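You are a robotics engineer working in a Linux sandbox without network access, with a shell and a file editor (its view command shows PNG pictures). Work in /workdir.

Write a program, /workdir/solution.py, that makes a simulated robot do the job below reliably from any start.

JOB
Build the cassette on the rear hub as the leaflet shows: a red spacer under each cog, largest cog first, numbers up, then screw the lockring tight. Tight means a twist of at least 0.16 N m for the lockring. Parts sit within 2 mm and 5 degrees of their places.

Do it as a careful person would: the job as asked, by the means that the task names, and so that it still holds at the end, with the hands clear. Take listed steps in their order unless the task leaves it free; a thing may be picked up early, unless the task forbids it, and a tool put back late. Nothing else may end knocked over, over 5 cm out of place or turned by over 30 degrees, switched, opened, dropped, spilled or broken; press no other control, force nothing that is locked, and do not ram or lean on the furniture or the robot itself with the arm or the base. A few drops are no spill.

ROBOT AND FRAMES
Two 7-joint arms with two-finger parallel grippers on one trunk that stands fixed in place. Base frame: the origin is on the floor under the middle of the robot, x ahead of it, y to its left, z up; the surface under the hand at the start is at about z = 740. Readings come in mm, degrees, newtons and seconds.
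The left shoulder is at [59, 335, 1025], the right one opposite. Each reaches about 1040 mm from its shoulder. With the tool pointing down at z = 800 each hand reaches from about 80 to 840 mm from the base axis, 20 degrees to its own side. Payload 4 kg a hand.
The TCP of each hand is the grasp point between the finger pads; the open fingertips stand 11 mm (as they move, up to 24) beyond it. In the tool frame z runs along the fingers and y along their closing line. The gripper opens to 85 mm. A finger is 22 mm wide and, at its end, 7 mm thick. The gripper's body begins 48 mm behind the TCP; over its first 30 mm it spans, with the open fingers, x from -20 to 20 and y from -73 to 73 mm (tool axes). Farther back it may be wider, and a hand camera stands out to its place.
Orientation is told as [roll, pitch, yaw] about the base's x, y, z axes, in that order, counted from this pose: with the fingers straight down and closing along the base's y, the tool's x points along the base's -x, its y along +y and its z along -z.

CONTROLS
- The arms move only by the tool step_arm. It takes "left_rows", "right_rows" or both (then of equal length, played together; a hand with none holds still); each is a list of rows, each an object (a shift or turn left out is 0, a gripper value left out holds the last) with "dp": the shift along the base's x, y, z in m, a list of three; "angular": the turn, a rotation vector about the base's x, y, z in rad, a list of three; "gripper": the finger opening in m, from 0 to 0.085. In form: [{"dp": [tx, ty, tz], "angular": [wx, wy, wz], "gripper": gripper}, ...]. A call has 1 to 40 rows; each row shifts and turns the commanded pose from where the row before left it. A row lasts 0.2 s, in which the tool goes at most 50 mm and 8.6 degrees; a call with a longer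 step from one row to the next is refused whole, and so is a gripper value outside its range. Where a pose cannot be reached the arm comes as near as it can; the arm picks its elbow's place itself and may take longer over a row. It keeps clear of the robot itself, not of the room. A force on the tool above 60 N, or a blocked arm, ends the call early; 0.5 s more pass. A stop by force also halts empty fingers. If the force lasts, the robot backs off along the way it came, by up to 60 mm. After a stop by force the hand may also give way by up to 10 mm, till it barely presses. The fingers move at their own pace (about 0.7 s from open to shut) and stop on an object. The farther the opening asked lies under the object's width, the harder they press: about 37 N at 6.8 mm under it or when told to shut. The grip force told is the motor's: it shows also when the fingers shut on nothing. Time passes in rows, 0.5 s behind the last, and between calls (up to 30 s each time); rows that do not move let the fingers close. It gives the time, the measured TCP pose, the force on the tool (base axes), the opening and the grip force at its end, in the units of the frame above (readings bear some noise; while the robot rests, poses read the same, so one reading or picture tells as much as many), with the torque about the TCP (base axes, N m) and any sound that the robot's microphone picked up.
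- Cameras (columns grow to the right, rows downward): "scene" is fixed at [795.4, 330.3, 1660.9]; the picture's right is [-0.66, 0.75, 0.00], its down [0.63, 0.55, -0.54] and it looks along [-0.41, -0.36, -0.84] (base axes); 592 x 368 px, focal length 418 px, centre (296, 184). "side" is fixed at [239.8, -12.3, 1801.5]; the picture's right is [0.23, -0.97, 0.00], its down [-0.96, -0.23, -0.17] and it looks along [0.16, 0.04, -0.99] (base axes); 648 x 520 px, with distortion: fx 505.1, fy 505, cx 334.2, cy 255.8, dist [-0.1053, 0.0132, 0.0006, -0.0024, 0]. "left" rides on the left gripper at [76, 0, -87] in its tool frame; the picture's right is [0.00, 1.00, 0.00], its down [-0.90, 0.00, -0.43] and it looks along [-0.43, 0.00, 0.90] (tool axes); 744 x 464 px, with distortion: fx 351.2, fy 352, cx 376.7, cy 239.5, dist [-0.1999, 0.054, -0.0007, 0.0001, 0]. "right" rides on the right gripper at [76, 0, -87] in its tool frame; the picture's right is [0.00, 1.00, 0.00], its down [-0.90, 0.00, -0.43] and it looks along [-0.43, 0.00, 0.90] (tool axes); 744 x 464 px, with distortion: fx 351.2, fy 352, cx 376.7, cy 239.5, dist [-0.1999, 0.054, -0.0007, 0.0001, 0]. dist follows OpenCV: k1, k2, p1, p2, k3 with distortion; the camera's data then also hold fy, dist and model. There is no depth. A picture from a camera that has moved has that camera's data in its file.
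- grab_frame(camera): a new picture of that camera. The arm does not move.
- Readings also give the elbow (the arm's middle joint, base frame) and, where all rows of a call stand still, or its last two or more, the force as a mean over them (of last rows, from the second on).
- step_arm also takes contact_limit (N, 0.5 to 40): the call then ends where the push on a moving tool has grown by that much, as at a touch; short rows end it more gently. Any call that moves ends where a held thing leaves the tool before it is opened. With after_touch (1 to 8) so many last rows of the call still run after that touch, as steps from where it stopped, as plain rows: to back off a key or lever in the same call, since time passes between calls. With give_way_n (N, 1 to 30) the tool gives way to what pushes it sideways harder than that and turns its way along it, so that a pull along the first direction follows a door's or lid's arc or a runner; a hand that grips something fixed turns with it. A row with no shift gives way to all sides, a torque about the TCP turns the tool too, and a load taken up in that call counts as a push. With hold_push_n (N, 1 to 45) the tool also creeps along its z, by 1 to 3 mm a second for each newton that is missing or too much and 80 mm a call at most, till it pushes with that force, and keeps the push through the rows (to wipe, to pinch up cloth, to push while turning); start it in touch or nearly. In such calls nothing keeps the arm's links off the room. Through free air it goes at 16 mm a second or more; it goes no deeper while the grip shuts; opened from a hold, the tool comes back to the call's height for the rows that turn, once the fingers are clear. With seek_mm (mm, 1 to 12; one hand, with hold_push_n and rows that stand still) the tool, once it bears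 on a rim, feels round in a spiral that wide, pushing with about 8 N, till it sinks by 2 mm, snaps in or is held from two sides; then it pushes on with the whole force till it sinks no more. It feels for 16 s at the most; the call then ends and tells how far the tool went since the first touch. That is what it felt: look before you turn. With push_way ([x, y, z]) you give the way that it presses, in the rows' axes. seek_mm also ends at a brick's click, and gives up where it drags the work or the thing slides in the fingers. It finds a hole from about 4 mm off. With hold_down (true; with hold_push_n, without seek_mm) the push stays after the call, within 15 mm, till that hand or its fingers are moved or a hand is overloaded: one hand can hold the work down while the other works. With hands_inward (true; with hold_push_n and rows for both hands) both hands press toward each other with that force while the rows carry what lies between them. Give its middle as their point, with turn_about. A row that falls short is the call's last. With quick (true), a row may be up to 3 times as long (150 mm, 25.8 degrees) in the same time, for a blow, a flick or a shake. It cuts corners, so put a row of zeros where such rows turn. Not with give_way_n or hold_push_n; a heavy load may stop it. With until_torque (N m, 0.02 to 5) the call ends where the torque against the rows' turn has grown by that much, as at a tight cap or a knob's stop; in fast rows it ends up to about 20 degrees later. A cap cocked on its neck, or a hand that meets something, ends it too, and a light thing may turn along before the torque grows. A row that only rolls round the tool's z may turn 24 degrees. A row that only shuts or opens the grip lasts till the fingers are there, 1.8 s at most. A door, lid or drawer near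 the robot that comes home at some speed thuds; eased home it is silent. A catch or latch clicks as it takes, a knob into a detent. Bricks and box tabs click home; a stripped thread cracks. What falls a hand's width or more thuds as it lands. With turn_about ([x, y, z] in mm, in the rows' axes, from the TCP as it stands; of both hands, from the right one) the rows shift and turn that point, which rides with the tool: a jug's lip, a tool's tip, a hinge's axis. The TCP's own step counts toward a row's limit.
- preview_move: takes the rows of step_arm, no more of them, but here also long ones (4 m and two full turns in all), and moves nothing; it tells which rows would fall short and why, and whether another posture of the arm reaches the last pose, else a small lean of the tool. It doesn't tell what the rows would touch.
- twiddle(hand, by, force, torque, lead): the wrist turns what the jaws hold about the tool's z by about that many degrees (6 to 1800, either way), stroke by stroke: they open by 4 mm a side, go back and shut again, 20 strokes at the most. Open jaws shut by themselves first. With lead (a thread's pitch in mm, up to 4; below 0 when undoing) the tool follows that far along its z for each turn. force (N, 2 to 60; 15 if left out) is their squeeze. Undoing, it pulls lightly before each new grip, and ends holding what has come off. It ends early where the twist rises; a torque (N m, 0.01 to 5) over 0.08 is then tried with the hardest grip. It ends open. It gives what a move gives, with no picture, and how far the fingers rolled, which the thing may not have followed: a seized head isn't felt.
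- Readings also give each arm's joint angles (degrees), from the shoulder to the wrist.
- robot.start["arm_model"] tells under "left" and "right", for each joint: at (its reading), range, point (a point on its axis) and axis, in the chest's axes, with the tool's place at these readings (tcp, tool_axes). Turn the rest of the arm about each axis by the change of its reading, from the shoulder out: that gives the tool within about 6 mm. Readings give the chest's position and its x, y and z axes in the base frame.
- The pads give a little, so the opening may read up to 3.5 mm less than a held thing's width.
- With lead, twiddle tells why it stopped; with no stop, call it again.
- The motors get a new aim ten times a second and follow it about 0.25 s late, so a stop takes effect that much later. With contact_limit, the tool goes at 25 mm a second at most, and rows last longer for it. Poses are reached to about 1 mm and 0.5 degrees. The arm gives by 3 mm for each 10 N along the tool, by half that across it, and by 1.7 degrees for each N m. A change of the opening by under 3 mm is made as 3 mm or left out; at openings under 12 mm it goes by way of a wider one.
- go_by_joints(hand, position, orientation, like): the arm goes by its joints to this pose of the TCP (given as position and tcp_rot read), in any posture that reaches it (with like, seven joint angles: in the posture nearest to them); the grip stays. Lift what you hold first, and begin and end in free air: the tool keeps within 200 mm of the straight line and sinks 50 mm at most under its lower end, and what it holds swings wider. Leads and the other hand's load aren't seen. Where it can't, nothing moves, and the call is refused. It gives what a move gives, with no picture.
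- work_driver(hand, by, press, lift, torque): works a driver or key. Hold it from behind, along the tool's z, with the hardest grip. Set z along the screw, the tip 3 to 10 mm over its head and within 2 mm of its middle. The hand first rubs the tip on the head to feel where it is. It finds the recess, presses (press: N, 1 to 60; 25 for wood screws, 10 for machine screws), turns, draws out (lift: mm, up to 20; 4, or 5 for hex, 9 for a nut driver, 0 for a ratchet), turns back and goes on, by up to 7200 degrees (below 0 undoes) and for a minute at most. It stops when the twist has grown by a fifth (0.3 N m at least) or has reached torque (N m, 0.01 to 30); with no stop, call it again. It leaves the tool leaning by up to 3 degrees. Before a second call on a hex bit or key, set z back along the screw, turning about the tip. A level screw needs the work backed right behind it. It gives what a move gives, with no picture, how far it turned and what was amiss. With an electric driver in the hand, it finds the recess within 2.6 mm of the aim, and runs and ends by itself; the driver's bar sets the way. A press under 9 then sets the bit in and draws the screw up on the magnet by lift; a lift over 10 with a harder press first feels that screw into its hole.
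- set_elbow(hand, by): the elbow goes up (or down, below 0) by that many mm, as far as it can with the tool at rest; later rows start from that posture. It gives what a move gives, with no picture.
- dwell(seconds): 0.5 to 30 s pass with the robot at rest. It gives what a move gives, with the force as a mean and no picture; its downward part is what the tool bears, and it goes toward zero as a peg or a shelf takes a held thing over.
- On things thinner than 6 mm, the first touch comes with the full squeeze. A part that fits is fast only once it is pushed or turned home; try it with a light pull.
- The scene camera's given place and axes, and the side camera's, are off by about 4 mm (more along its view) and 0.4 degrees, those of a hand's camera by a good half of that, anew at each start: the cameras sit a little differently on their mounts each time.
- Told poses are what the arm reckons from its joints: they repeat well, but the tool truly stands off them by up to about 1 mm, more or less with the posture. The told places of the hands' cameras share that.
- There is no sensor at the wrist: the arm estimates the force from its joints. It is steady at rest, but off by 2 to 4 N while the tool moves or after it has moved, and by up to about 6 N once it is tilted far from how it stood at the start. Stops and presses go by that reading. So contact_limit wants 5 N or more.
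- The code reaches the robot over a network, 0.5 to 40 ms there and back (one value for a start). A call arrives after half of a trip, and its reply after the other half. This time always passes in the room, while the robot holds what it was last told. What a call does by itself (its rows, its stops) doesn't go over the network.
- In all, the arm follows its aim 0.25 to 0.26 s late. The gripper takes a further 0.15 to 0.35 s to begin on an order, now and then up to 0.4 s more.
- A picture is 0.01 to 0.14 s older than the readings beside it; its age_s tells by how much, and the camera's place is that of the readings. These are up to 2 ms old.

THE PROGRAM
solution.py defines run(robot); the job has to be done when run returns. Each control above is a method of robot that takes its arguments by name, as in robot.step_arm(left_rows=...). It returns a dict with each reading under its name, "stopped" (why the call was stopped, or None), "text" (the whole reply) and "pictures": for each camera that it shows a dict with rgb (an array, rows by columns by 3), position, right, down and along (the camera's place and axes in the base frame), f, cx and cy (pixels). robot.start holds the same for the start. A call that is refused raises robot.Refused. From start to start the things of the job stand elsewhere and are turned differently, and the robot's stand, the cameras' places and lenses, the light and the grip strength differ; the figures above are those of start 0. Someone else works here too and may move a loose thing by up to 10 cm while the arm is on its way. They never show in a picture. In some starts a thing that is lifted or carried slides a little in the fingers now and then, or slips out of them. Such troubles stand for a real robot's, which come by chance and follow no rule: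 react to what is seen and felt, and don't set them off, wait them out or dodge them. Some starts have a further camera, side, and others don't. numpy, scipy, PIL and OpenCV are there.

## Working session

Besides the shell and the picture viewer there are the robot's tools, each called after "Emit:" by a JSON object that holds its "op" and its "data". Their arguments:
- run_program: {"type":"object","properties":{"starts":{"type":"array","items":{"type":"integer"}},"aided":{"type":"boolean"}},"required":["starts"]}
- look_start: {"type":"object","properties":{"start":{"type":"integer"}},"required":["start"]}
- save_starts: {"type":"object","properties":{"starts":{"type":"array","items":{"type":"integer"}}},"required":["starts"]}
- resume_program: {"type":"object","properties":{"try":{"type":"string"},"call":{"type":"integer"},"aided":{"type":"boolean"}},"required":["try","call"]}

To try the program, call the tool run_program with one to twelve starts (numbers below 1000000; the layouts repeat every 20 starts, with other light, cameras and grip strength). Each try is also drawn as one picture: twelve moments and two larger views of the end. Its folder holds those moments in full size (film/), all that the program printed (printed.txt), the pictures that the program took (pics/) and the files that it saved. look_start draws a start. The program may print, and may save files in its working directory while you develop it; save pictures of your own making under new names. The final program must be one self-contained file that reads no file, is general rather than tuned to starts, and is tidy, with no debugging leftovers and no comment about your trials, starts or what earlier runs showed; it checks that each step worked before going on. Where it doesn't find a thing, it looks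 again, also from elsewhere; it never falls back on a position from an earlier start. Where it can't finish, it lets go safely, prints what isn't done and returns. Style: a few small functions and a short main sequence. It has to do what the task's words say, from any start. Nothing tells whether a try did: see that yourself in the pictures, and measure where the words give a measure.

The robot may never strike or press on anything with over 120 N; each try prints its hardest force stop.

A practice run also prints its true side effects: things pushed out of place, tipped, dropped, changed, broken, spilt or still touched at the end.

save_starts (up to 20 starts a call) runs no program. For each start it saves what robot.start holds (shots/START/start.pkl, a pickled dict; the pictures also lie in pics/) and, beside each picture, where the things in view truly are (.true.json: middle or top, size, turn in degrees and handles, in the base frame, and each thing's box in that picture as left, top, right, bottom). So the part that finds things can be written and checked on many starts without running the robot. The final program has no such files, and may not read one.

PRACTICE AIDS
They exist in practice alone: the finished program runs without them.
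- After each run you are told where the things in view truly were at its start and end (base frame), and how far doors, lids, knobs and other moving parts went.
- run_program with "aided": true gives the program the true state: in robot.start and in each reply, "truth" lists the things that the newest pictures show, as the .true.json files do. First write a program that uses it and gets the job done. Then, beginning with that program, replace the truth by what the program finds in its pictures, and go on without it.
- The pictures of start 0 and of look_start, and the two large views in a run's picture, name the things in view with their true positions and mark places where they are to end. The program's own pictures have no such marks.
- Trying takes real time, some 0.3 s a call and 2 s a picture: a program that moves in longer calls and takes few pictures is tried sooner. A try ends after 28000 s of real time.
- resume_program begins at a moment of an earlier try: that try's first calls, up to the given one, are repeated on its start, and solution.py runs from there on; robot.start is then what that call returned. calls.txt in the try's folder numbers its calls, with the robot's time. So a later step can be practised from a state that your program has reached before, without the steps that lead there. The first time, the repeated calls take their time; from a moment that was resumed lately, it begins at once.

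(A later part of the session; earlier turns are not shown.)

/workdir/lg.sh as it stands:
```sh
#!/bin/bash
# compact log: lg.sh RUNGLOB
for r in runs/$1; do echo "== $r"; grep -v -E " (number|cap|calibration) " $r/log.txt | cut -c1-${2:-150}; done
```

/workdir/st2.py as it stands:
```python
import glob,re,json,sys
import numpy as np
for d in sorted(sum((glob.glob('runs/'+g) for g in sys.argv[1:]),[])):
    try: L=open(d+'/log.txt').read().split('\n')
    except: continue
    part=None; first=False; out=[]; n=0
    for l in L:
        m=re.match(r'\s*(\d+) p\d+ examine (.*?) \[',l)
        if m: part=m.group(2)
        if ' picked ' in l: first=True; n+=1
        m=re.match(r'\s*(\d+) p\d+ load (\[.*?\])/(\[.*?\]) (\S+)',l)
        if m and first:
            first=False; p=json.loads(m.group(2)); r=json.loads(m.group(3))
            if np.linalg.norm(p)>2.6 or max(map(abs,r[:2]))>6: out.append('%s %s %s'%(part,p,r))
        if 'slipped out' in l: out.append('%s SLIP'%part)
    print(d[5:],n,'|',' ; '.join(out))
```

Emit:
{"op": "run_program", "data": {"starts": [409,410,411,412,413,415,416,417,418,419,422,433]}}

```text
start 409: the program ran to its end; ended at 969 s after 643 calls; force stops 0; side effects: none; picture: runs/061_start409/film.png
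truly, at the start (base frame, mm): cassette spacer middle [374.0, 207.0, 755.0], turned -90.0 degrees; twenty-one-tooth cog middle [570.0, 186.0, 761.0], turned -90.0 degrees; cassette spacer middle [374.0, 138.0, 755.0], turned -90.0 degrees; nineteen-tooth cog middle [635.0, 90.0, 761.0], turned -90.0 degrees; cassette spacer middle [374.0, 69.0, 755.0], turned -90.0 degrees; seventeen-tooth cog middle [635.0, -88.0, 761.0], turned -90.0 degrees; cassette spacer middle [374.0, 0.0, 755.0], turned -90.0 degrees; sixteen-tooth cog middle [568.0, -190.0, 761.0], turned -90.0 degrees; cassette spacer middle [374.0, -69.0, 755.0], turned -90.0 degrees; fifteen-tooth cog middle [457.0, 198.0, 761.0], turned -84.0 degrees; cassette spacer middle [374.0, -138.0, 755.0], turned -90.0 degrees; fourteen-tooth cog middle [462.0, 103.0, 761.0], turned -90.0 degrees; cassette spacer middle [374.0, -207.0, 755.0], turned -90.0 degrees; thirteen-tooth cog middle [462.0, -103.0, 761.0], turned -90.0 degrees; cassette spacer middle [442.0, 0.0, 755.0], turned -90.0 degrees; twelve-tooth cog middle [458.0, -198.0, 761.0], turned -90.0 degrees
truly, at the end (base frame, mm): cassette spacer middle [525.0, 0.0, 862.0], turned -89.0 degrees; twenty-one-tooth cog middle [525.0, 0.0, 856.0], turned -91.0 degrees; cassette spacer middle [525.0, 0.0, 871.0], turned -89.0 degrees; nineteen-tooth cog middle [525.0, 0.0, 860.0], turned -90.0 degrees; cassette spacer middle [525.0, 0.0, 880.0], turned -90.0 degrees; seventeen-tooth cog middle [525.0, 0.0, 864.0], turned -89.0 degrees; cassette spacer middle [525.0, 0.0, 884.0], turned -89.0 degrees; sixteen-tooth cog middle [525.0, 0.0, 869.0], turned -90.0 degrees; cassette spacer middle [525.0, 0.0, 875.0], turned -88.0 degrees; fifteen-tooth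 cog middle [525.0, 0.0, 873.0], turned -89.0 degrees; cassette spacer middle [525.0, 0.0, 867.0], turned -90.0 degrees; fourteen-tooth cog middle [525.0, 0.0, 878.0], turned -90.0 degrees; cassette spacer middle [525.0, 0.0, 858.0], turned -87.0 degrees; thirteen-tooth cog middle [525.0, 0.0, 882.0], turned -90.0 degrees; cassette spacer middle [525.0, 0.0, 853.0], turned -90.0 degrees; twelve-tooth cog middle [525.0, 0.0, 887.0], turned -89.0 degrees
  962 The cassette is built and the lockring is tight.
sim 969 s, real 1037 s, 88 pictures {'step_arm': 779, 'grab_frame': 119, 'go_by_joints': 5, 'preview_move': 8, 'twiddle': 93}

start 410: the program ran to its end; ended at 1078 s after 670 calls; force stops 0; side effects: none; picture: runs/061_start410/film.png
truly, at the start (base frame, mm): cassette spacer middle [474.0, 157.0, 755.0], turned -90.0 degrees; twenty-one-tooth cog middle [670.0, 136.0, 761.0], turned -90.0 degrees; cassette spacer middle [474.0, 88.0, 755.0], turned -90.0 degrees; nineteen-tooth cog middle [735.0, 40.0, 761.0], turned -90.0 degrees; cassette spacer middle [474.0, 19.0, 755.0], turned -90.0 degrees; seventeen-tooth cog middle [735.0, -138.0, 761.0], turned -90.0 degrees; cassette spacer middle [474.0, -50.0, 755.0], turned -90.0 degrees; sixteen-tooth cog middle [668.0, -240.0, 761.0], turned -90.0 degrees; cassette spacer middle [474.0, -119.0, 755.0], turned -90.0 degrees; fifteen-tooth cog middle [558.0, 148.0, 761.0], turned -90.0 degrees; cassette spacer middle [474.0, -188.0, 755.0], turned -90.0 degrees; fourteen-tooth cog middle [562.0, 53.0, 761.0], turned -90.0 degrees; cassette spacer middle [474.0, -257.0, 755.0], turned -90.0 degrees; thirteen-tooth cog middle [562.0, -153.0, 761.0], turned -90.0 degrees; cassette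 spacer middle [542.0, -50.0, 755.0], turned -90.0 degrees; twelve-tooth cog middle [558.0, -248.0, 761.0], turned -90.0 degrees
truly, at the end (base frame, mm): cassette spacer middle [625.0, -50.0, 862.0], turned -94.0 degrees; twenty-one-tooth cog middle [625.0, -49.0, 856.0], turned -90.0 degrees; cassette spacer middle [625.0, -50.0, 871.0], turned -92.0 degrees; nineteen-tooth cog middle [625.0, -50.0, 860.0], turned -89.0 degrees; cassette spacer middle [625.0, -50.0, 880.0], turned -92.0 degrees; seventeen-tooth cog middle [625.0, -49.0, 864.0], turned -91.0 degrees; cassette spacer middle [625.0, -50.0, 884.0], turned -89.0 degrees; sixteen-tooth cog middle [625.0, -50.0, 869.0], turned -90.0 degrees; cassette spacer middle [625.0, -50.0, 875.0], turned -90.0 degrees; fifteen-tooth cog middle [625.0, -50.0, 873.0], turned -90.0 degrees; cassette spacer middle [625.0, -50.0, 867.0], turned -88.0 degrees; fourteen-tooth cog middle [625.0, -49.0, 878.0], turned -90.0 degrees; cassette spacer middle [625.0, -50.0, 858.0], turned -87.0 degrees; thirteen-tooth cog middle [625.0, -50.0, 882.0], turned -90.0 degrees; cassette spacer middle [625.0, -50.0, 853.0], turned -90.0 degrees; twelve-tooth cog middle [625.0, -50.0, 887.0], turned -90.0 degrees
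 1070 The cassette is built and the lockring is tight.
sim 1078 s, real 1361 s, 89 pictures {'step_arm': 1076, 'grab_frame': 119, 'go_by_joints': 5, 'preview_move': 8, 'twiddle': 86}

start 411: the program ran to its end; ended at 1035 s after 648 calls; force stops 0; side effects: none; picture: runs/061_start411/film.png
truly, at the start (base frame, mm): cassette spacer middle [274.0, 107.0, 755.0], turned -90.0 degrees; twenty-one-tooth cog middle [470.0, 86.0, 761.0], turned -90.0 degrees; cassette spacer middle [274.0, 38.0, 755.0], turned -90.0 degrees; nineteen-tooth cog middle [535.0, -10.0, 761.0], turned -90.0 degrees; cassette spacer middle [274.0, -31.0, 755.0], turned -90.0 degrees; seventeen-tooth cog middle [535.0, -188.0, 761.0], turned -90.0 degrees; cassette spacer middle [274.0, -100.0, 755.0], turned -90.0 degrees; sixteen-tooth cog middle [468.0, -290.0, 761.0], turned -90.0 degrees; cassette spacer middle [274.0, -169.0, 755.0], turned -90.0 degrees; fifteen-tooth cog middle [358.0, 98.0, 761.0], turned -90.0 degrees; cassette spacer middle [274.0, -238.0, 755.0], turned -90.0 degrees; fourteen-tooth cog middle [362.0, 3.0, 761.0], turned -90.0 degrees; cassette spacer middle [274.0, -307.0, 755.0], turned -90.0 degrees; thirteen-tooth cog middle [362.0, -203.0, 761.0], turned -90.0 degrees; cassette spacer middle [342.0, -100.0, 755.0], turned -90.0 degrees; twelve-tooth cog middle [358.0, -298.0, 761.0], turned -90.0 degrees
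truly, at the end (base frame, mm): cassette spacer middle [425.0, -100.0, 862.0], turned -88.0 degrees; twenty-one-tooth cog middle [425.0, -100.0, 856.0], turned -92.0 degrees; cassette spacer middle [425.0, -100.0, 871.0], turned -91.0 degrees; nineteen-tooth cog middle [425.0, -100.0, 860.0], turned -92.0 degrees; cassette spacer middle [425.0, -100.0, 880.0], turned -90.0 degrees; seventeen-tooth cog middle [425.0, -100.0, 864.0], turned -90.0 degrees; cassette spacer middle [425.0, -100.0, 884.0], turned -90.0 degrees; sixteen-tooth cog middle [425.0, -100.0, 869.0], turned -91.0 degrees; cassette spacer middle [425.0, -100.0, 875.0], turned -89.0 degrees; fifteen-tooth cog middle [425.0, -100.0, 873.0], turned -91.0 degrees; cassette spacer middle [425.0, -100.0, 867.0], turned -88.0 degrees; fourteen-tooth cog middle [425.0, -99.0, 878.0], turned -90.0 degrees; cassette spacer middle [425.0, -100.0, 858.0], turned -92.0 degrees; thirteen-tooth cog middle [425.0, -100.0, 882.0], turned -89.0 degrees; cassette spacer middle [425.0, -100.0, 853.0], turned -90.0 degrees; twelve-tooth cog middle [425.0, -100.0, 887.0], turned -90.0 degrees
 1025 The cassette is built and the lockring is tight.
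sim 1035 s, real 1268 s, 90 pictures {'step_arm': 973, 'go_by_joints': 8, 'grab_frame': 121, 'preview_move': 8, 'twiddle': 94}

start 412: the program ran to its end; ended at 992 s after 642 calls; force stops 0; side effects: none; picture: runs/061_start412/film.png
truly, at the start (base frame, mm): cassette spacer middle [274.0, 157.0, 755.0], turned -90.0 degrees; twenty-one-tooth cog middle [470.0, 136.0, 761.0], turned -90.0 degrees; cassette spacer middle [274.0, 88.0, 755.0], turned -90.0 degrees; nineteen-tooth cog middle [535.0, 40.0, 761.0], turned -90.0 degrees; cassette spacer middle [274.0, 19.0, 755.0], turned -90.0 degrees; seventeen-tooth cog middle [535.0, -138.0, 761.0], turned -90.0 degrees; cassette spacer middle [274.0, -50.0, 755.0], turned -90.0 degrees; sixteen-tooth cog middle [468.0, -240.0, 761.0], turned -90.0 degrees; cassette spacer middle [274.0, -119.0, 755.0], turned -90.0 degrees; fifteen-tooth cog middle [358.0, 148.0, 761.0], turned -85.0 degrees; cassette spacer middle [274.0, -188.0, 755.0], turned -90.0 degrees; fourteen-tooth cog middle [362.0, 53.0, 761.0], turned -90.0 degrees; cassette spacer middle [274.0, -257.0, 755.0], turned -90.0 degrees; thirteen-tooth cog middle [362.0, -153.0, 761.0], turned -90.0 degrees; cassette spacer middle [342.0, -50.0, 755.0], turned -90.0 degrees; twelve-tooth cog middle [358.0, -248.0, 761.0], turned -90.0 degrees
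truly, at the end (base frame, mm): cassette spacer middle [425.0, -50.0, 862.0], turned -90.0 degrees; twenty-one-tooth cog middle [425.0, -50.0, 856.0], turned -90.0 degrees; cassette spacer middle [425.0, -50.0, 871.0], turned -90.0 degrees; nineteen-tooth cog middle [425.0, -50.0, 860.0], turned -90.0 degrees; cassette spacer middle [425.0, -50.0, 880.0], turned -91.0 degrees; seventeen-tooth cog middle [425.0, -50.0, 864.0], turned -90.0 degrees; cassette spacer middle [425.0, -50.0, 884.0], turned -91.0 degrees; sixteen-tooth cog middle [425.0, -50.0, 869.0], turned -90.0 degrees; cassette spacer middle [425.0, -50.0, 875.0], turned -89.0 degrees; fifteen-tooth cog middle [425.0, -50.0, 873.0], turned -89.0 degrees; cassette spacer middle [425.0, -50.0, 867.0], turned -87.0 degrees; fourteen-tooth cog middle [425.0, -49.0, 878.0], turned -90.0 degrees; cassette spacer middle [425.0, -50.0, 858.0], turned -90.0 degrees; thirteen-tooth cog middle [425.0, -49.0, 882.0], turned -90.0 degrees; cassette spacer middle [425.0, -50.0, 853.0], turned -91.0 degrees; twelve-tooth cog middle [425.0, -50.0, 887.0], turned -90.0 degrees
  982 The cassette is built and the lockring is tight.
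sim 992 s, real 1051 s, 88 pictures {'step_arm': 753, 'grab_frame': 116, 'go_by_joints': 3, 'preview_move': 9, 'twiddle': 102}

start 413: the program ran to its end; ended at 1006 s after 653 calls; force stops 0; side effects: none; picture: runs/061_start413/film.png
truly, at the start (base frame, mm): cassette spacer middle [474.0, 107.0, 755.0], turned -90.0 degrees; twenty-one-tooth cog middle [670.0, 86.0, 761.0], turned -90.0 degrees; cassette spacer middle [474.0, 38.0, 755.0], turned -90.0 degrees; nineteen-tooth cog middle [735.0, -10.0, 761.0], turned -90.0 degrees; cassette spacer middle [474.0, -31.0, 755.0], turned -90.0 degrees; seventeen-tooth cog middle [735.0, -188.0, 761.0], turned -90.0 degrees; cassette spacer middle [474.0, -100.0, 755.0], turned -90.0 degrees; sixteen-tooth cog middle [668.0, -290.0, 761.0], turned -90.0 degrees; cassette spacer middle [474.0, -169.0, 755.0], turned -90.0 degrees; fifteen-tooth cog middle [558.0, 98.0, 761.0], turned -90.0 degrees; cassette spacer middle [474.0, -238.0, 755.0], turned -90.0 degrees; fourteen-tooth cog middle [562.0, 3.0, 761.0], turned -90.0 degrees; cassette spacer middle [474.0, -307.0, 755.0], turned -90.0 degrees; thirteen-tooth cog middle [562.0, -203.0, 761.0], turned -90.0 degrees; cassette spacer middle [542.0, -100.0, 755.0], turned -90.0 degrees; twelve-tooth cog middle [558.0, -298.0, 761.0], turned -90.0 degrees
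truly, at the end (base frame, mm): cassette spacer middle [625.0, -100.0, 862.0], turned -89.0 degrees; twenty-one-tooth cog middle [625.0, -100.0, 856.0], turned -90.0 degrees; cassette spacer middle [625.0, -100.0, 871.0], turned -89.0 degrees; nineteen-tooth cog middle [625.0, -100.0, 860.0], turned -91.0 degrees; cassette spacer middle [625.0, -100.0, 880.0], turned -91.0 degrees; seventeen-tooth cog middle [625.0, -100.0, 864.0], turned -90.0 degrees; cassette spacer middle [625.0, -100.0, 884.0], turned -90.0 degrees; sixteen-tooth cog middle [625.0, -100.0, 869.0], turned -90.0 degrees; cassette spacer middle [625.0, -100.0, 875.0], turned -89.0 degrees; fifteen-tooth cog middle [625.0, -99.0, 873.0], turned -90.0 degrees; cassette spacer middle [625.0, -100.0, 867.0], turned -88.0 degrees; fourteen-tooth cog middle [625.0, -99.0, 878.0], turned -90.0 degrees; cassette spacer middle [625.0, -100.0, 858.0], turned -89.0 degrees; thirteen-tooth cog middle [625.0, -100.0, 882.0], turned -90.0 degrees; cassette spacer middle [625.0, -100.0, 853.0], turned -90.0 degrees; twelve-tooth cog middle [625.0, -100.0, 887.0], turned -90.0 degrees
  999 The cassette is built and the lockring is tight.
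sim 1006 s, real 1040 s, 92 pictures {'step_arm': 769, 'go_by_joints': 8, 'grab_frame': 126, 'preview_move': 7, 'twiddle': 91}

start 415: the program ran to its end; ended at 1008 s after 653 calls; force stops 0; side effects: none; picture: runs/061_start415/film.png
truly, at the start (base frame, mm): cassette spacer middle [424.0, 257.0, 755.0], turned -90.0 degrees; twenty-one-tooth cog middle [620.0, 236.0, 761.0], turned -90.0 degrees; cassette spacer middle [424.0, 188.0, 755.0], turned -90.0 degrees; nineteen-tooth cog middle [685.0, 140.0, 761.0], turned -90.0 degrees; cassette spacer middle [424.0, 119.0, 755.0], turned -90.0 degrees; seventeen-tooth cog middle [685.0, -38.0, 761.0], turned -90.0 degrees; cassette spacer middle [424.0, 50.0, 755.0], turned -90.0 degrees; sixteen-tooth cog middle [617.0, -139.0, 761.0], turned -89.0 degrees; cassette spacer middle [424.0, -19.0, 755.0], turned -90.0 degrees; fifteen-tooth cog middle [508.0, 248.0, 761.0], turned -90.0 degrees; cassette spacer middle [424.0, -88.0, 755.0], turned -90.0 degrees; fourteen-tooth cog middle [512.0, 153.0, 761.0], turned -90.0 degrees; cassette spacer middle [424.0, -157.0, 755.0], turned -90.0 degrees; thirteen-tooth cog middle [512.0, -53.0, 761.0], turned -90.0 degrees; cassette spacer middle [492.0, 50.0, 755.0], turned -90.0 degrees; twelve-tooth cog middle [508.0, -148.0, 761.0], turned -90.0 degrees
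truly, at the end (base frame, mm): cassette spacer middle [575.0, 50.0, 862.0], turned -92.0 degrees; twenty-one-tooth cog middle [575.0, 50.0, 856.0], turned -91.0 degrees; cassette spacer middle [575.0, 50.0, 871.0], turned -91.0 degrees; nineteen-tooth cog middle [575.0, 50.0, 860.0], turned -90.0 degrees; cassette spacer middle [575.0, 50.0, 880.0], turned -92.0 degrees; seventeen-tooth cog middle [575.0, 50.0, 864.0], turned -91.0 degrees; cassette spacer middle [575.0, 50.0, 884.0], turned -90.0 degrees; sixteen-tooth cog middle [575.0, 50.0, 869.0], turned -90.0 degrees; cassette spacer middle [575.0, 50.0, 875.0], turned -92.0 degrees; fifteen-tooth cog middle [575.0, 50.0, 873.0], turned -90.0 degrees; cassette spacer middle [575.0, 50.0, 867.0], turned -89.0 degrees; fourteen-tooth cog middle [575.0, 51.0, 878.0], turned -90.0 degrees; cassette spacer middle [575.0, 50.0, 858.0], turned -91.0 degrees; thirteen-tooth cog middle [575.0, 51.0, 882.0], turned -90.0 degrees; cassette spacer middle [575.0, 50.0, 853.0], turned -90.0 degrees; twelve-tooth cog middle [575.0, 50.0, 887.0], turned -90.0 degrees
 1002 The cassette is built and the lockring is tight.
sim 1008 s, real 1091 s, 89 pictures {'step_arm': 800, 'go_by_joints': 10, 'grab_frame': 117, 'preview_move': 7, 'twiddle': 91}

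start 416: the program ran to its end; ended at 1116 s after 702 calls; force stops 0; side effects: none; picture: runs/061_start416/film.png
truly, at the start (base frame, mm): cassette spacer middle [424.0, 207.0, 755.0], turned -90.0 degrees; twenty-one-tooth cog middle [620.0, 186.0, 761.0], turned -90.0 degrees; cassette spacer middle [424.0, 138.0, 755.0], turned -90.0 degrees; nineteen-tooth cog middle [685.0, 90.0, 761.0], turned -90.0 degrees; cassette spacer middle [424.0, 69.0, 755.0], turned -90.0 degrees; seventeen-tooth cog middle [685.0, -88.0, 761.0], turned -90.0 degrees; cassette spacer middle [424.0, 0.0, 755.0], turned -90.0 degrees; sixteen-tooth cog middle [618.0, -190.0, 761.0], turned -90.0 degrees; cassette spacer middle [424.0, -69.0, 755.0], turned -90.0 degrees; fifteen-tooth cog middle [508.0, 198.0, 761.0], turned -90.0 degrees; cassette spacer middle [424.0, -138.0, 755.0], turned -90.0 degrees; fourteen-tooth cog middle [512.0, 103.0, 761.0], turned -90.0 degrees; cassette spacer middle [424.0, -207.0, 755.0], turned -90.0 degrees; thirteen-tooth cog middle [512.0, -103.0, 761.0], turned -90.0 degrees; cassette spacer middle [492.0, 0.0, 755.0], turned -90.0 degrees; twelve-tooth cog middle [508.0, -198.0, 761.0], turned -90.0 degrees
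truly, at the end (base frame, mm): cassette spacer middle [575.0, 0.0, 862.0], turned -89.0 degrees; twenty-one-tooth cog middle [575.0, 1.0, 856.0], turned -90.0 degrees; cassette spacer middle [575.0, 0.0, 871.0], turned -90.0 degrees; nineteen-tooth cog middle [575.0, 0.0, 860.0], turned -90.0 degrees; cassette spacer middle [575.0, 0.0, 880.0], turned -90.0 degrees; seventeen-tooth cog middle [575.0, 0.0, 864.0], turned -91.0 degrees; cassette spacer middle [575.0, 0.0, 884.0], turned -89.0 degrees; sixteen-tooth cog middle [575.0, 1.0, 869.0], turned -91.0 degrees; cassette spacer middle [575.0, 0.0, 875.0], turned -89.0 degrees; fifteen-tooth cog middle [575.0, 0.0, 873.0], turned -90.0 degrees; cassette spacer middle [575.0, 0.0, 867.0], turned -93.0 degrees; fourteen-tooth cog middle [575.0, 0.0, 878.0], turned -91.0 degrees; cassette spacer middle [575.0, 0.0, 858.0], turned -89.0 degrees; thirteen-tooth cog middle [575.0, 0.0, 882.0], turned -90.0 degrees; cassette spacer middle [575.0, 0.0, 853.0], turned -90.0 degrees; twelve-tooth cog middle [575.0, 1.0, 887.0], turned -90.0 degrees
  745 lockring: the grasp missed
 1110 The cassette is built and the lockring is tight.
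sim 1116 s, real 1237 s, 96 pictures {'step_arm': 983, 'grab_frame': 124, 'go_by_joints': 3, 'preview_move': 8, 'twiddle': 87}

start 417: the program ran to its end; ended at 1025 s after 654 calls; force stops 0; side effects: none; picture: runs/061_start417/film.png
truly, at the start (base frame, mm): cassette spacer middle [374.0, 157.0, 755.0], turned -90.0 degrees; twenty-one-tooth cog middle [570.0, 136.0, 761.0], turned -90.0 degrees; cassette spacer middle [374.0, 88.0, 755.0], turned -90.0 degrees; nineteen-tooth cog middle [635.0, 40.0, 761.0], turned -90.0 degrees; cassette spacer middle [374.0, 19.0, 755.0], turned -90.0 degrees; seventeen-tooth cog middle [635.0, -138.0, 761.0], turned -90.0 degrees; cassette spacer middle [374.0, -50.0, 755.0], turned -90.0 degrees; sixteen-tooth cog middle [568.0, -240.0, 761.0], turned -90.0 degrees; cassette spacer middle [374.0, -119.0, 755.0], turned -90.0 degrees; fifteen-tooth cog middle [458.0, 148.0, 761.0], turned -90.0 degrees; cassette spacer middle [374.0, -188.0, 755.0], turned -90.0 degrees; fourteen-tooth cog middle [462.0, 53.0, 761.0], turned -90.0 degrees; cassette spacer middle [374.0, -257.0, 755.0], turned -90.0 degrees; thirteen-tooth cog middle [462.0, -153.0, 761.0], turned -90.0 degrees; cassette spacer middle [442.0, -50.0, 755.0], turned -90.0 degrees; twelve-tooth cog middle [458.0, -248.0, 761.0], turned -90.0 degrees
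truly, at the end (base frame, mm): cassette spacer middle [525.0, -50.0, 862.0], turned -92.0 degrees; twenty-one-tooth cog middle [525.0, -50.0, 856.0], turned -92.0 degrees; cassette spacer middle [525.0, -50.0, 871.0], turned -90.0 degrees; nineteen-tooth cog middle [525.0, -49.0, 860.0], turned -90.0 degrees; cassette spacer middle [525.0, -50.0, 880.0], turned -89.0 degrees; seventeen-tooth cog middle [525.0, -49.0, 864.0], turned -90.0 degrees; cassette spacer middle [525.0, -50.0, 884.0], turned -90.0 degrees; sixteen-tooth cog middle [525.0, -50.0, 869.0], turned -91.0 degrees; cassette spacer middle [525.0, -50.0, 875.0], turned -89.0 degrees; fifteen-tooth cog middle [525.0, -50.0, 873.0], turned -90.0 degrees; cassette spacer middle [525.0, -50.0, 867.0], turned -90.0 degrees; fourteen-tooth cog middle [525.0, -50.0, 878.0], turned -90.0 degrees; cassette spacer middle [525.0, -50.0, 858.0], turned -90.0 degrees; thirteen-tooth cog middle [525.0, -50.0, 882.0], turned -90.0 degrees; cassette spacer middle [525.0, -50.0, 853.0], turned -91.0 degrees; twelve-tooth cog middle [525.0, -50.0, 887.0], turned -90.0 degrees
 1016 The cassette is built and the lockring is tight.
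sim 1025 s, real 1072 s, 88 pictures {'step_arm': 814, 'grab_frame': 113, 'go_by_joints': 8, 'preview_move': 8, 'twiddle': 97}

start 418: the program ran to its end; ended at 1152 s after 688 calls; force stops 0; side effects: none; picture: runs/061_start418/film.png
truly, at the start (base frame, mm): cassette spacer middle [424.0, 157.0, 755.0], turned -90.0 degrees; twenty-one-tooth cog middle [620.0, 136.0, 761.0], turned -90.0 degrees; cassette spacer middle [424.0, 88.0, 755.0], turned -90.0 degrees; nineteen-tooth cog middle [685.0, 40.0, 761.0], turned -90.0 degrees; cassette spacer middle [425.0, 19.0, 755.0], turned -92.0 degrees; seventeen-tooth cog middle [685.0, -138.0, 761.0], turned -90.0 degrees; cassette spacer middle [424.0, -50.0, 755.0], turned -90.0 degrees; sixteen-tooth cog middle [618.0, -240.0, 761.0], turned -90.0 degrees; cassette spacer middle [424.0, -119.0, 755.0], turned -90.0 degrees; fifteen-tooth cog middle [508.0, 148.0, 761.0], turned -90.0 degrees; cassette spacer middle [424.0, -188.0, 755.0], turned -90.0 degrees; fourteen-tooth cog middle [512.0, 53.0, 761.0], turned -90.0 degrees; cassette spacer middle [424.0, -257.0, 755.0], turned -90.0 degrees; thirteen-tooth cog middle [512.0, -153.0, 761.0], turned -90.0 degrees; cassette spacer middle [492.0, -50.0, 755.0], turned -90.0 degrees; twelve-tooth cog middle [508.0, -248.0, 761.0], turned -90.0 degrees
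truly, at the end (base frame, mm): cassette spacer middle [575.0, -50.0, 862.0], turned -91.0 degrees; twenty-one-tooth cog middle [575.0, -50.0, 856.0], turned -91.0 degrees; cassette spacer middle [575.0, -50.0, 871.0], turned -89.0 degrees; nineteen-tooth cog middle [575.0, -50.0, 860.0], turned -89.0 degrees; cassette spacer middle [575.0, -50.0, 880.0], turned -93.0 degrees; seventeen-tooth cog middle [575.0, -50.0, 864.0], turned -90.0 degrees; cassette spacer middle [575.0, -50.0, 884.0], turned -91.0 degrees; sixteen-tooth cog middle [575.0, -50.0, 869.0], turned -90.0 degrees; cassette spacer middle [575.0, -50.0, 875.0], turned -92.0 degrees; fifteen-tooth cog middle [575.0, -50.0, 873.0], turned -90.0 degrees; cassette spacer middle [575.0, -50.0, 867.0], turned -92.0 degrees; fourteen-tooth cog middle [575.0, -50.0, 878.0], turned -90.0 degrees; cassette spacer middle [575.0, -50.0, 858.0], turned -91.0 degrees; thirteen-tooth cog middle [575.0, -50.0, 882.0], turned -90.0 degrees; cassette spacer middle [575.0, -50.0, 853.0], turned -90.0 degrees; twelve-tooth cog middle [575.0, -50.0, 887.0], turned -90.0 degrees
 1145 The cassette is built and the lockring is tight.
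sim 1152 s, real 1146 s, 88 pictures {'step_arm': 819, 'grab_frame': 112, 'go_by_joints': 4, 'preview_move': 8, 'twiddle': 167}

start 419: the program ran to its end; ended at 1096 s after 685 calls; force stops 0; side effects: none; picture: runs/061_start419/film.png
truly, at the start (base frame, mm): cassette spacer middle [374.0, 257.0, 755.0], turned -90.0 degrees; twenty-one-tooth cog middle [570.0, 236.0, 761.0], turned -90.0 degrees; cassette spacer middle [374.0, 188.0, 755.0], turned -90.0 degrees; nineteen-tooth cog middle [635.0, 140.0, 761.0], turned -90.0 degrees; cassette spacer middle [374.0, 119.0, 755.0], turned -90.0 degrees; seventeen-tooth cog middle [635.0, -38.0, 761.0], turned -90.0 degrees; cassette spacer middle [374.0, 50.0, 755.0], turned -90.0 degrees; sixteen-tooth cog middle [568.0, -140.0, 761.0], turned -90.0 degrees; cassette spacer middle [374.0, -19.0, 755.0], turned -90.0 degrees; fifteen-tooth cog middle [458.0, 248.0, 761.0], turned -90.0 degrees; cassette spacer middle [374.0, -88.0, 755.0], turned -90.0 degrees; fourteen-tooth cog middle [462.0, 153.0, 761.0], turned -90.0 degrees; cassette spacer middle [374.0, -157.0, 755.0], turned -90.0 degrees; thirteen-tooth cog middle [462.0, -53.0, 761.0], turned -90.0 degrees; cassette spacer middle [442.0, 50.0, 755.0], turned -90.0 degrees; twelve-tooth cog middle [458.0, -148.0, 761.0], turned -90.0 degrees
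truly, at the end (base frame, mm): cassette spacer middle [525.0, 50.0, 862.0], turned -88.0 degrees; twenty-one-tooth cog middle [525.0, 51.0, 856.0], turned -90.0 degrees; cassette spacer middle [525.0, 50.0, 871.0], turned -90.0 degrees; nineteen-tooth cog middle [525.0, 50.0, 860.0], turned -90.0 degrees; cassette spacer middle [525.0, 50.0, 880.0], turned -89.0 degrees; seventeen-tooth cog middle [525.0, 50.0, 864.0], turned -92.0 degrees; cassette spacer middle [525.0, 50.0, 884.0], turned -90.0 degrees; sixteen-tooth cog middle [525.0, 50.0, 869.0], turned -90.0 degrees; cassette spacer middle [525.0, 50.0, 875.0], turned -91.0 degrees; fifteen-tooth cog middle [525.0, 50.0, 873.0], turned -89.0 degrees; cassette spacer middle [525.0, 50.0, 867.0], turned -89.0 degrees; fourteen-tooth cog middle [525.0, 51.0, 878.0], turned -90.0 degrees; cassette spacer middle [525.0, 50.0, 858.0], turned -90.0 degrees; thirteen-tooth cog middle [525.0, 50.0, 882.0], turned -90.0 degrees; cassette spacer middle [525.0, 50.0, 853.0], turned -90.0 degrees; twelve-tooth cog middle [525.0, 50.0, 887.0], turned -90.0 degrees
 1089 The cassette is built and the lockring is tight.
sim 1096 s, real 1200 s, 102 pictures {'step_arm': 875, 'grab_frame': 146, 'go_by_joints': 9, 'preview_move': 8, 'twiddle': 95}

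start 422: the program ran to its end; ended at 1007 s after 650 calls; force stops 0; side effects: none; picture: runs/061_start422/film.png
truly, at the start (base frame, mm): cassette spacer middle [474.0, 257.0, 755.0], turned -90.0 degrees; twenty-one-tooth cog middle [670.0, 236.0, 761.0], turned -90.0 degrees; cassette spacer middle [474.0, 188.0, 755.0], turned -90.0 degrees; nineteen-tooth cog middle [735.0, 140.0, 761.0], turned -90.0 degrees; cassette spacer middle [474.0, 119.0, 755.0], turned -90.0 degrees; seventeen-tooth cog middle [735.0, -38.0, 761.0], turned -90.0 degrees; cassette spacer middle [474.0, 50.0, 755.0], turned -90.0 degrees; sixteen-tooth cog middle [668.0, -140.0, 761.0], turned -90.0 degrees; cassette spacer middle [474.0, -19.0, 755.0], turned -90.0 degrees; fifteen-tooth cog middle [558.0, 248.0, 761.0], turned -90.0 degrees; cassette spacer middle [474.0, -88.0, 755.0], turned -90.0 degrees; fourteen-tooth cog middle [562.0, 153.0, 761.0], turned -90.0 degrees; cassette spacer middle [474.0, -157.0, 755.0], turned -90.0 degrees; thirteen-tooth cog middle [562.0, -53.0, 761.0], turned -90.0 degrees; cassette spacer middle [542.0, 51.0, 755.0], turned -91.0 degrees; twelve-tooth cog middle [558.0, -148.0, 761.0], turned -90.0 degrees
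truly, at the end (base frame, mm): cassette spacer middle [625.0, 50.0, 862.0], turned -90.0 degrees; twenty-one-tooth cog middle [625.0, 50.0, 856.0], turned -90.0 degrees; cassette spacer middle [625.0, 50.0, 871.0], turned -90.0 degrees; nineteen-tooth cog middle [625.0, 50.0, 860.0], turned -90.0 degrees; cassette spacer middle [625.0, 50.0, 880.0], turned -90.0 degrees; seventeen-tooth cog middle [625.0, 50.0, 864.0], turned -89.0 degrees; cassette spacer middle [625.0, 50.0, 884.0], turned -89.0 degrees; sixteen-tooth cog middle [625.0, 50.0, 869.0], turned -90.0 degrees; cassette spacer middle [625.0, 50.0, 875.0], turned -90.0 degrees; fifteen-tooth cog middle [625.0, 50.0, 873.0], turned -90.0 degrees; cassette spacer middle [625.0, 50.0, 867.0], turned -88.0 degrees; fourteen-tooth cog middle [625.0, 50.0, 878.0], turned -90.0 degrees; cassette spacer middle [625.0, 50.0, 858.0], turned -86.0 degrees; thirteen-tooth cog middle [625.0, 50.0, 882.0], turned -90.0 degrees; cassette spacer middle [625.0, 50.0, 853.0], turned -91.0 degrees; twelve-tooth cog middle [625.0, 50.0, 887.0], turned -90.0 degrees
 1000 The cassette is built and the lockring is tight.
sim 1007 s, real 1032 s, 86 pictures {'step_arm': 770, 'grab_frame': 111, 'go_by_joints': 3, 'preview_move': 13, 'twiddle': 103}

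start 433: the program ran to its end; ended at 1195 s after 710 calls; force stops 0; side effects: none; picture: runs/061_start433/film.png
truly, at the start (base frame, mm): cassette spacer middle [474.0, 107.0, 755.0], turned -90.0 degrees; twenty-one-tooth cog middle [670.0, 86.0, 761.0], turned -90.0 degrees; cassette spacer middle [474.0, 38.0, 755.0], turned -90.0 degrees; nineteen-tooth cog middle [735.0, -10.0, 761.0], turned -90.0 degrees; cassette spacer middle [474.0, -31.0, 755.0], turned -90.0 degrees; seventeen-tooth cog middle [735.0, -188.0, 761.0], turned -90.0 degrees; cassette spacer middle [474.0, -100.0, 755.0], turned -90.0 degrees; sixteen-tooth cog middle [668.0, -290.0, 761.0], turned -90.0 degrees; cassette spacer middle [474.0, -169.0, 755.0], turned -90.0 degrees; fifteen-tooth cog middle [558.0, 98.0, 761.0], turned -90.0 degrees; cassette spacer middle [474.0, -238.0, 755.0], turned -90.0 degrees; fourteen-tooth cog middle [562.0, 3.0, 761.0], turned -90.0 degrees; cassette spacer middle [474.0, -307.0, 755.0], turned -90.0 degrees; thirteen-tooth cog middle [562.0, -203.0, 761.0], turned -90.0 degrees; cassette spacer middle [542.0, -100.0, 755.0], turned -90.0 degrees; twelve-tooth cog middle [558.0, -298.0, 761.0], turned -90.0 degrees
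truly, at the end (base frame, mm): cassette spacer middle [625.0, -100.0, 862.0], turned -91.0 degrees; twenty-one-tooth cog middle [625.0, -100.0, 856.0], turned -88.0 degrees; cassette spacer middle [625.0, -100.0, 871.0], turned -90.0 degrees; nineteen-tooth cog middle [625.0, -99.0, 860.0], turned -89.0 degrees; cassette spacer middle [625.0, -100.0, 875.0], turned -90.0 degrees; seventeen-tooth cog middle [625.0, -100.0, 864.0], turned -90.0 degrees; cassette spacer middle [625.0, -100.0, 884.0], turned -90.0 degrees; sixteen-tooth cog middle [625.0, -100.0, 869.0], turned -90.0 degrees; cassette spacer middle [625.0, -100.0, 880.0], turned -89.0 degrees; fifteen-tooth cog middle [625.0, -100.0, 873.0], turned -90.0 degrees; cassette spacer middle [625.0, -100.0, 867.0], turned -88.0 degrees; fourteen-tooth cog middle [625.0, -100.0, 878.0], turned -90.0 degrees; cassette spacer middle [625.0, -100.0, 858.0], turned -88.0 degrees; thirteen-tooth cog middle [625.0, -99.0, 882.0], turned -90.0 degrees; cassette spacer middle [625.0, -100.0, 853.0], turned -89.0 degrees; twelve-tooth cog middle [625.0, -100.0, 887.0], turned -90.0 degrees
 1189 The cassette is built and the lockring is tight.
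sim 1195 s, real 1185 s, 92 pictures {'step_arm': 854, 'go_by_joints': 7, 'grab_frame': 124, 'preview_move': 8, 'twiddle': 147}
```

```bash
cd /workdir; ./lg.sh 061_start416 200 | awk '$1>=715 && $1<=830'; for s in 418 433; do ./lg.sh 061_start$s 190 | awk '$1=="==" || $1>=670' | grep -E "==|lockring|twi|pressed|seated|down|aim|load" ; done; python st2.py '061_*'
```

```text
  716 p84 aim [0.2, -0.0, -2.6]/[0.4, 0.3, -0.4]
  717 p84 depth 2.33 [-2.1, -2.5, 5.3] tips True
  717 p85 load [-0.2, 0.1, -0.2]/[-0.4, -0.5, -0.0] 0.77
  717 p85 seen 2.53 [-0.1, 0.3, -6.7]/[-0.4, -0.7, 0.1]
  717 p85 down 2.53 [-0.1, 0.3, -6.7]/[-0.4, -0.7, 0.1]
  723 p86 seated [0.2, 0.3, -0.3]/[0.3, -0.4, 0.0] 0.83
  723 p86 ## on the hub: 12T cog
  727 p86 plan left [663.4, 1.2, 771.1]/[-0.2, 11.1, 40.1] width 39.7 firm True cost 26.81
  733 p88 examine lockring [662.1, -1.9, 757.5]/[-0.0, 0.0, -0.9] 0.91 [0.9207614064216614, 0.8972945809364319]
  733 p88 plan left [663.6, 0.7, 772.4]/[0.0, 10.0, 59.1] width 39.7 firm True cost 25.07
  743 p88 picked [665.5, 0.7, 779.0]/[-0.4, 9.9, 59.1] 28.8 [-1.2, 2.7, 7.0]
  745 p88 ## lockring: the grasp missed
  750 p89 seated [0.1, 0.0, 0.3]/[0.8, 8.9, 0.1] 0.25
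  762 p92 found lockring [659.1, 0.1, 757.9]/[1.0, -0.5, -0.2] 0.88
  762 p92 plan left [660.7, 9.5, 773.2]/[-0.4, 28.9, 79.6] width 39.7 firm True cost 24.95
  768 p94 examine lockring [661.2, -0.6, 752.3]/[0.0, -0.0, -0.6] 0.85 [0.9663230180740356, 0.7446088790893555]
  768 p94 plan left [664.0, 0.4, 768.2]/[-0.0, -10.0, -160.6] width 39.7 firm True cost 28.26
  783 p94 picked [664.5, 0.0, 768.3]/[0.1, -9.9, -160.4] 39.7 [0.7, 0.9, 1.2]
  790 p95 load [-1.2, -1.4, 0.3]/[-0.4, 1.3, -0.1] 0.91
  796 p95 aim [0.0, -0.2, 4.9]/[0.1, 0.0, -0.1]
  798 p95 down 1.94 [-0.4, -0.3, 2.1]/[0.1, 0.0, -0.0]
  808 p96 seated [0.1, 0.0, -0.1]/[-0.0, -0.4, 0.0] 0.7
  808 p96 ## on the hub: lockring
== runs/061_start418
  675 p87 load [0.4, 0.1, -0.9]/[-1.4, -0.4, -0.1] 0.84
  682 p87 aim [-0.4, 0.3, 4.3]/[-0.2, -0.2, 0.1]
  683 p87 down 1.78 [0.1, -0.3, 2.2]/[-0.1, 0.3, -0.0]
  689 p88 seated [0.1, 0.0, -0.3]/[0.1, -0.3, -0.0] 0.69
  689 p88 ## on the hub: lockring
  766 p88 twiddle None [574.9, -49.9, 913.9]/[-0.4, -0.3, 29.1] 60.1
  812 p88 twiddle None [575.1, -50.1, 912.8]/[-0.5, -0.0, 169.6] 60.1
  823 p88 pressed 0.07 [0.5, -0.1, 2.0]
  846 p88 twists 0.18 [0.04, 0.11, 0.13, 0.16, 0.32, 0.19, 0.2, 0.12, 0.2, 0.18, 0.16, 0.13] 25.2
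  858 p88 twists 0.02 [0.14, 0.08, 0.02, 0.03, 0.02, 0.02, 0.05, 0.01, 0.07, -0.01, 0.04, -0.02] 0.1
  919 p88 twiddle None [575.1, -50.1, 913.0]/[-0.3, -0.2, 170.7] 59.5
  930 p88 pressed -0.43 [0.0, -0.7, 2.8]
  953 p88 twists 0.24 [0.43, 0.27, 0.19, 0.19, 0.18, 0.27, 0.23, 0.2, 0.26, 0.29, 0.29, 0.32] 25.0
  966 p88 twists 0.09 [0.12, 0.14, 0.2, 0.15, 0.12, 0.06, 0.1, 0.05, 0.07, 0.04, 0.05, 0.05] 0.1
  993 p88 twiddle the grip shut on nothing [574.5, -50.1, 918.6]/[-0.1, -0.4, 139.2] 0.0
 1005 p88 pressed -0.33 [-0.3, -0.5, 3.5]
 1028 p88 twists 0.2 [0.33, 0.29, 0.18, 0.14, 0.22, 0.27, 0.2, 0.06, 0.15, 0.27, 0.29, 0.24] 25.4
 1041 p88 twists -0.01 [0.0, -0.01, 0.0, 0.08, -0.04, -0.07, -0.06, 0.02, 0.0, -0.01, 0.0, 0.0] 0.1
 1099 p88 twiddle None [575.2, -50.2, 913.3]/[0.0, -0.5, 170.8] 59.5
 1110 p88 pressed -0.33 [-0.2, 0.2, 2.8]
 1133 p88 twists 0.19 [0.34, 0.32, 0.24, 0.15, 0.21, 0.33, 0.22, 0.11, 0.15, 0.14, 0.22, 0.15] 25.6
 1145 p88 twists -0.02 [-0.02, -0.06, -0.06, 0.01, 0.1, -0.01, -0.02, 0.06, 0.01, -0.03, -0.08, -0.14] 0.0
 1145 p88 ## The cassette is built and the lockring is tight.
== runs/061_start433
  672 p81 aim [-0.2, 0.3, -2.4]/[0.2, 0.1, -0.0]
  674 p82 load [1.3, 0.2, -1.4]/[1.3, 2.5, -0.1] 0.8
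  674 p82 down 3.7 [0.3, 0.0, -7.1]/[0.9, 2.5, -0.1]
  679 p83 seated [0.1, 0.0, 0.0]/[-0.2, 0.2, -0.0] 0.81
  698 p86 load [0.4, -0.7, -1.1]/[-1.0, -1.0, 0.3] 0.89
  700 p86 aim [-0.3, 0.8, -3.2]/[0.1, 0.0, 0.3]
  702 p87 load [0.1, -0.4, -0.0]/[-0.8, -1.0, -0.0] 0.75
  702 p87 down 2.2 [-0.1, -0.2, -6.4]/[-1.0, -1.3, -0.1]
  708 p88 seated [0.0, -0.5, -0.1]/[-0.1, -0.1, -0.3] 0.83
  714 p90 examine lockring [742.4, -101.0, 759.4]/[-0.0, -0.0, -0.8] 0.91 [0.8528296947479248, 0.9455053806304932]
  726 p91 load [0.6, 0.8, 1.6]/[0.2, -0.3, 0.0] 0.68
  733 p91 aim [0.4, 0.7, 5.7]/[0.2, -0.1, -0.2]
  735 p91 down -0.09 [0.0, 0.8, 4.1]/[-0.0, -0.1, 0.3]
  742 p92 seated [0.1, 0.0, -0.3]/[0.2, -0.2, -0.0] 0.69
  742 p92 ## on the hub: lockring
  820 p92 twiddle None [625.4, -100.5, 914.6]/[-0.1, 0.2, 22.7] 60.0
  866 p92 twiddle None [624.6, -100.6, 912.8]/[-0.2, -0.3, 162.1] 59.2
  877 p92 pressed -0.24 [2.0, 0.3, 0.2]
  899 p92 twists 0.03 [-0.13, 0.04, 0.03, 0.1, -0.01, 0.0, 0.02, -0.01, 0.0, 0.12, 0.03, 0.05] 22.6
  912 p92 twists 0.01 [-0.04, -0.08, -0.07, -0.01, 0.0, -0.14, 0.14, 0.13, 0.11, 0.05, -0.1, -0.05] 0.1
  960 p92 twiddle None [624.3, -100.4, 913.0]/[-0.3, -0.5, 163.5] 58.8
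  971 p92 pressed -0.44 [1.3, 0.5, 1.4]
  993 p92 twists 0.2 [0.27, 0.11, 0.17, 0.17, 0.24, 0.22, 0.19, 0.26, 0.18, 0.16, 0.1, 0.26] 23.0
 1006 p92 twists 0.04 [0.09, 0.08, 0.04, 0.08, 0.15, 0.13, -0.03, -0.08, 0.05, 0.03, 0.02, -0.01] 0.1
 1048 p92 twiddle the grip shut on nothing [625.2, -99.4, 917.7]/[-0.2, -0.1, -157.0] 29.2
 1058 p92 pressed -0.34 [1.3, 0.2, 1.1]
 1081 p92 twists 0.19 [0.07, 0.22, 0.07, 0.21, 0.11, 0.19, 0.23, 0.27, 0.24, 0.24, 0.17, 0.16] 22.5
 1094 p92 twists 0.01 [-0.15, -0.14, -0.02, 0.0, 0.15, 0.05, 0.06, 0.0, -0.06, -0.13, -0.09, 0.1] 0.0
 1142 p92 twiddle None [625.2, -100.9, 913.3]/[-0.5, -0.1, 163.1] 58.8
 1154 p92 pressed -0.24 [1.7, -0.3, 0.5]
 1176 p92 twists 0.14 [-0.01, 0.14, 0.18, 0.08, 0.16, 0.13, 0.05, 0.27, 0.29, 0.17, 0.05, 0.0] 21.9
 1189 p92 twists -0.08 [0.01, -0.04, -0.17, -0.09, -0.18, -0.11, -0.04, 0.08, -0.05, -0.13, -0.02, -0.14] 0.0
 1189 p92 ## The cassette is built and the lockring is tight.
061_start409 17 | 
061_start410 17 | lockring [1.2, 0.7, 3.6] [-0.1, -0.5, 0.0]
061_start411 17 | 21T cog [-1.3, -0.9, 2.4] [0.4, 0.8, -0.1]
061_start412 17 | spacer 1 [-0.3, -0.3, 2.6] [0.4, 0.1, -0.1] ; 13T cog [-0.0, -1.0, 2.9] [1.3, -1.5, -0.2]
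061_start413 17 | 
061_start415 17 | 
061_start416 18 | 17T cog [-0.5, 0.2, 3.1] [-0.2, -0.3, 0.1]
061_start417 17 | 
061_start418 17 | 
061_start419 17 | 
061_start422 17 | 
061_start433 17 | 
```

```bash
cd /workdir && cat mkres.py; cat x2.py; cat xlib.py | head -60; grep -n "twiddle" runs/061_start433/calls.txt; grep -n "twiddle" runs/061_start418/calls.txt
```

```text
# usage: mkres.py RUN x.py  -> solution.py whose _run gets a Bench calibrated as in RUN
import sys,subprocess
exec(open('dv.py').read())
R=Run(sys.argv[1]+'*')
t='''
def resumed(robot):
    robot.start=dict(robot.start); robot.start['arm_model']={s:{'point':[0,[59,335*g,0]]} for s,g in (('left',1),('right',-1))}
    bench=Bench(robot)
    for h in bench.hands: h.hub=np.array(%r[h.side]); h.mount_error=np.array(%r[h.side])
    return bench
'''%({k:v.round(5).tolist() for k,v in R.hub.items()},{k:v.round(6).tolist() for k,v in R.mount.items()})
open('tail.py','w').write(open('dev.py').read()+t+open(sys.argv[2]).read()); subprocess.call(['./build.sh','tail.py'])

def peek(bench, hand, label):
    hand.travel(hand.hub @ shift(z=45) @ TOOL_DOWN, WIDE_OPEN); hand.look()
    builtins.print('%5.0f' % CLOCK[0], label, [(t['centre'], t['yaw']) for t in TRUTH if 'lock' in t['name']])
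def steps(hand, n, **k):
    tw = []
    for _ in range(n):
        hand.play([{'angular': [0, 0, -np.radians(1.5)], **k}] * 2); tw.append(hand.reading('ft_torque')[2])
    return '%.2f %s grip %.0f' % (np.mean(tw[2:]), np.round(tw, 2).tolist(), hand.reading('grip_force'))
def _run(robot):
    bench = resumed(robot); hand = bench.upright_hand()
    peek(bench, hand, 'start')
    for deg in (1080, 200, 200, 200, 400):
        screw(hand, 4 if deg > 1000 else 2, deg); builtins.print(hand.reply['text'][:260].replace('\n', ' '))
        peek(bench, hand, 'after %d' % deg)
        surround(hand, 1.7); builtins.print(' open', steps(hand, 8))
        hand.grip(0); builtins.print(' shut', steps(hand, 12, gripper=0))
        hand.grip(55); builtins.print(' open', steps(hand, 8))
        peek(bench, hand, 'after test')
def say(h,tag): builtins.print(tag,describe(h.pose[:3,3]),h.reading('contact_force'),h.reading('finger_gap'),h.reading('grip_force'),(h.reply['stopped'] or '')[-25:])
def raw(h,rows,**k):
    h.reply=h.robot.step_arm(**{h.side+'_rows':rows},**k); return h.reply['stopped']
def shut(h,g):
    for k in range(3):
        if not raw(h,[{'gripper':g/1000},{},{}]): return
def relocate(h,part,z,yaw):
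    h.travel(shift(*part.pose[:2,3],z+75)@turn('z',yaw)@TOOL_DOWN@shift(12),85); pic=h.look()
    spots=ring_spots(pic,part,np.r_[part.pose[:2,3],z],25,2)
    T,m=fit([pic],part,[shift(*s)@heading(part.pose[:,0])@sp for s in spots for sp in part.spins],(8,8,.01,.01,.01))
    part.pose=T; builtins.print('  at',describe(T),round(m,2))
def lift(h):
    for dz,n in ((1,4),(3,4),(3,4)):
        st=raw(h,[{'dp':[0,0,dz/1000]}]*n); say(h,'   up')
        if st: return False
    ok=h.reading('grip_force')>8
    if ok:
        h.look(); raw(h,[{'dp':[0,0,-.002]}]*14,contact_limit=5)
    return ok
546:546 820.0 s twiddle
551:551 865.8 s twiddle
591:591 959.8 s twiddle
631:631 1048.2 s twiddle
671:671 1142.5 s twiddle
524:524 766.0 s twiddle
529:529 812.3 s twiddle
569:569 918.8 s twiddle
609:609 993.4 s twiddle
649:649 1099.2 s twiddle
```

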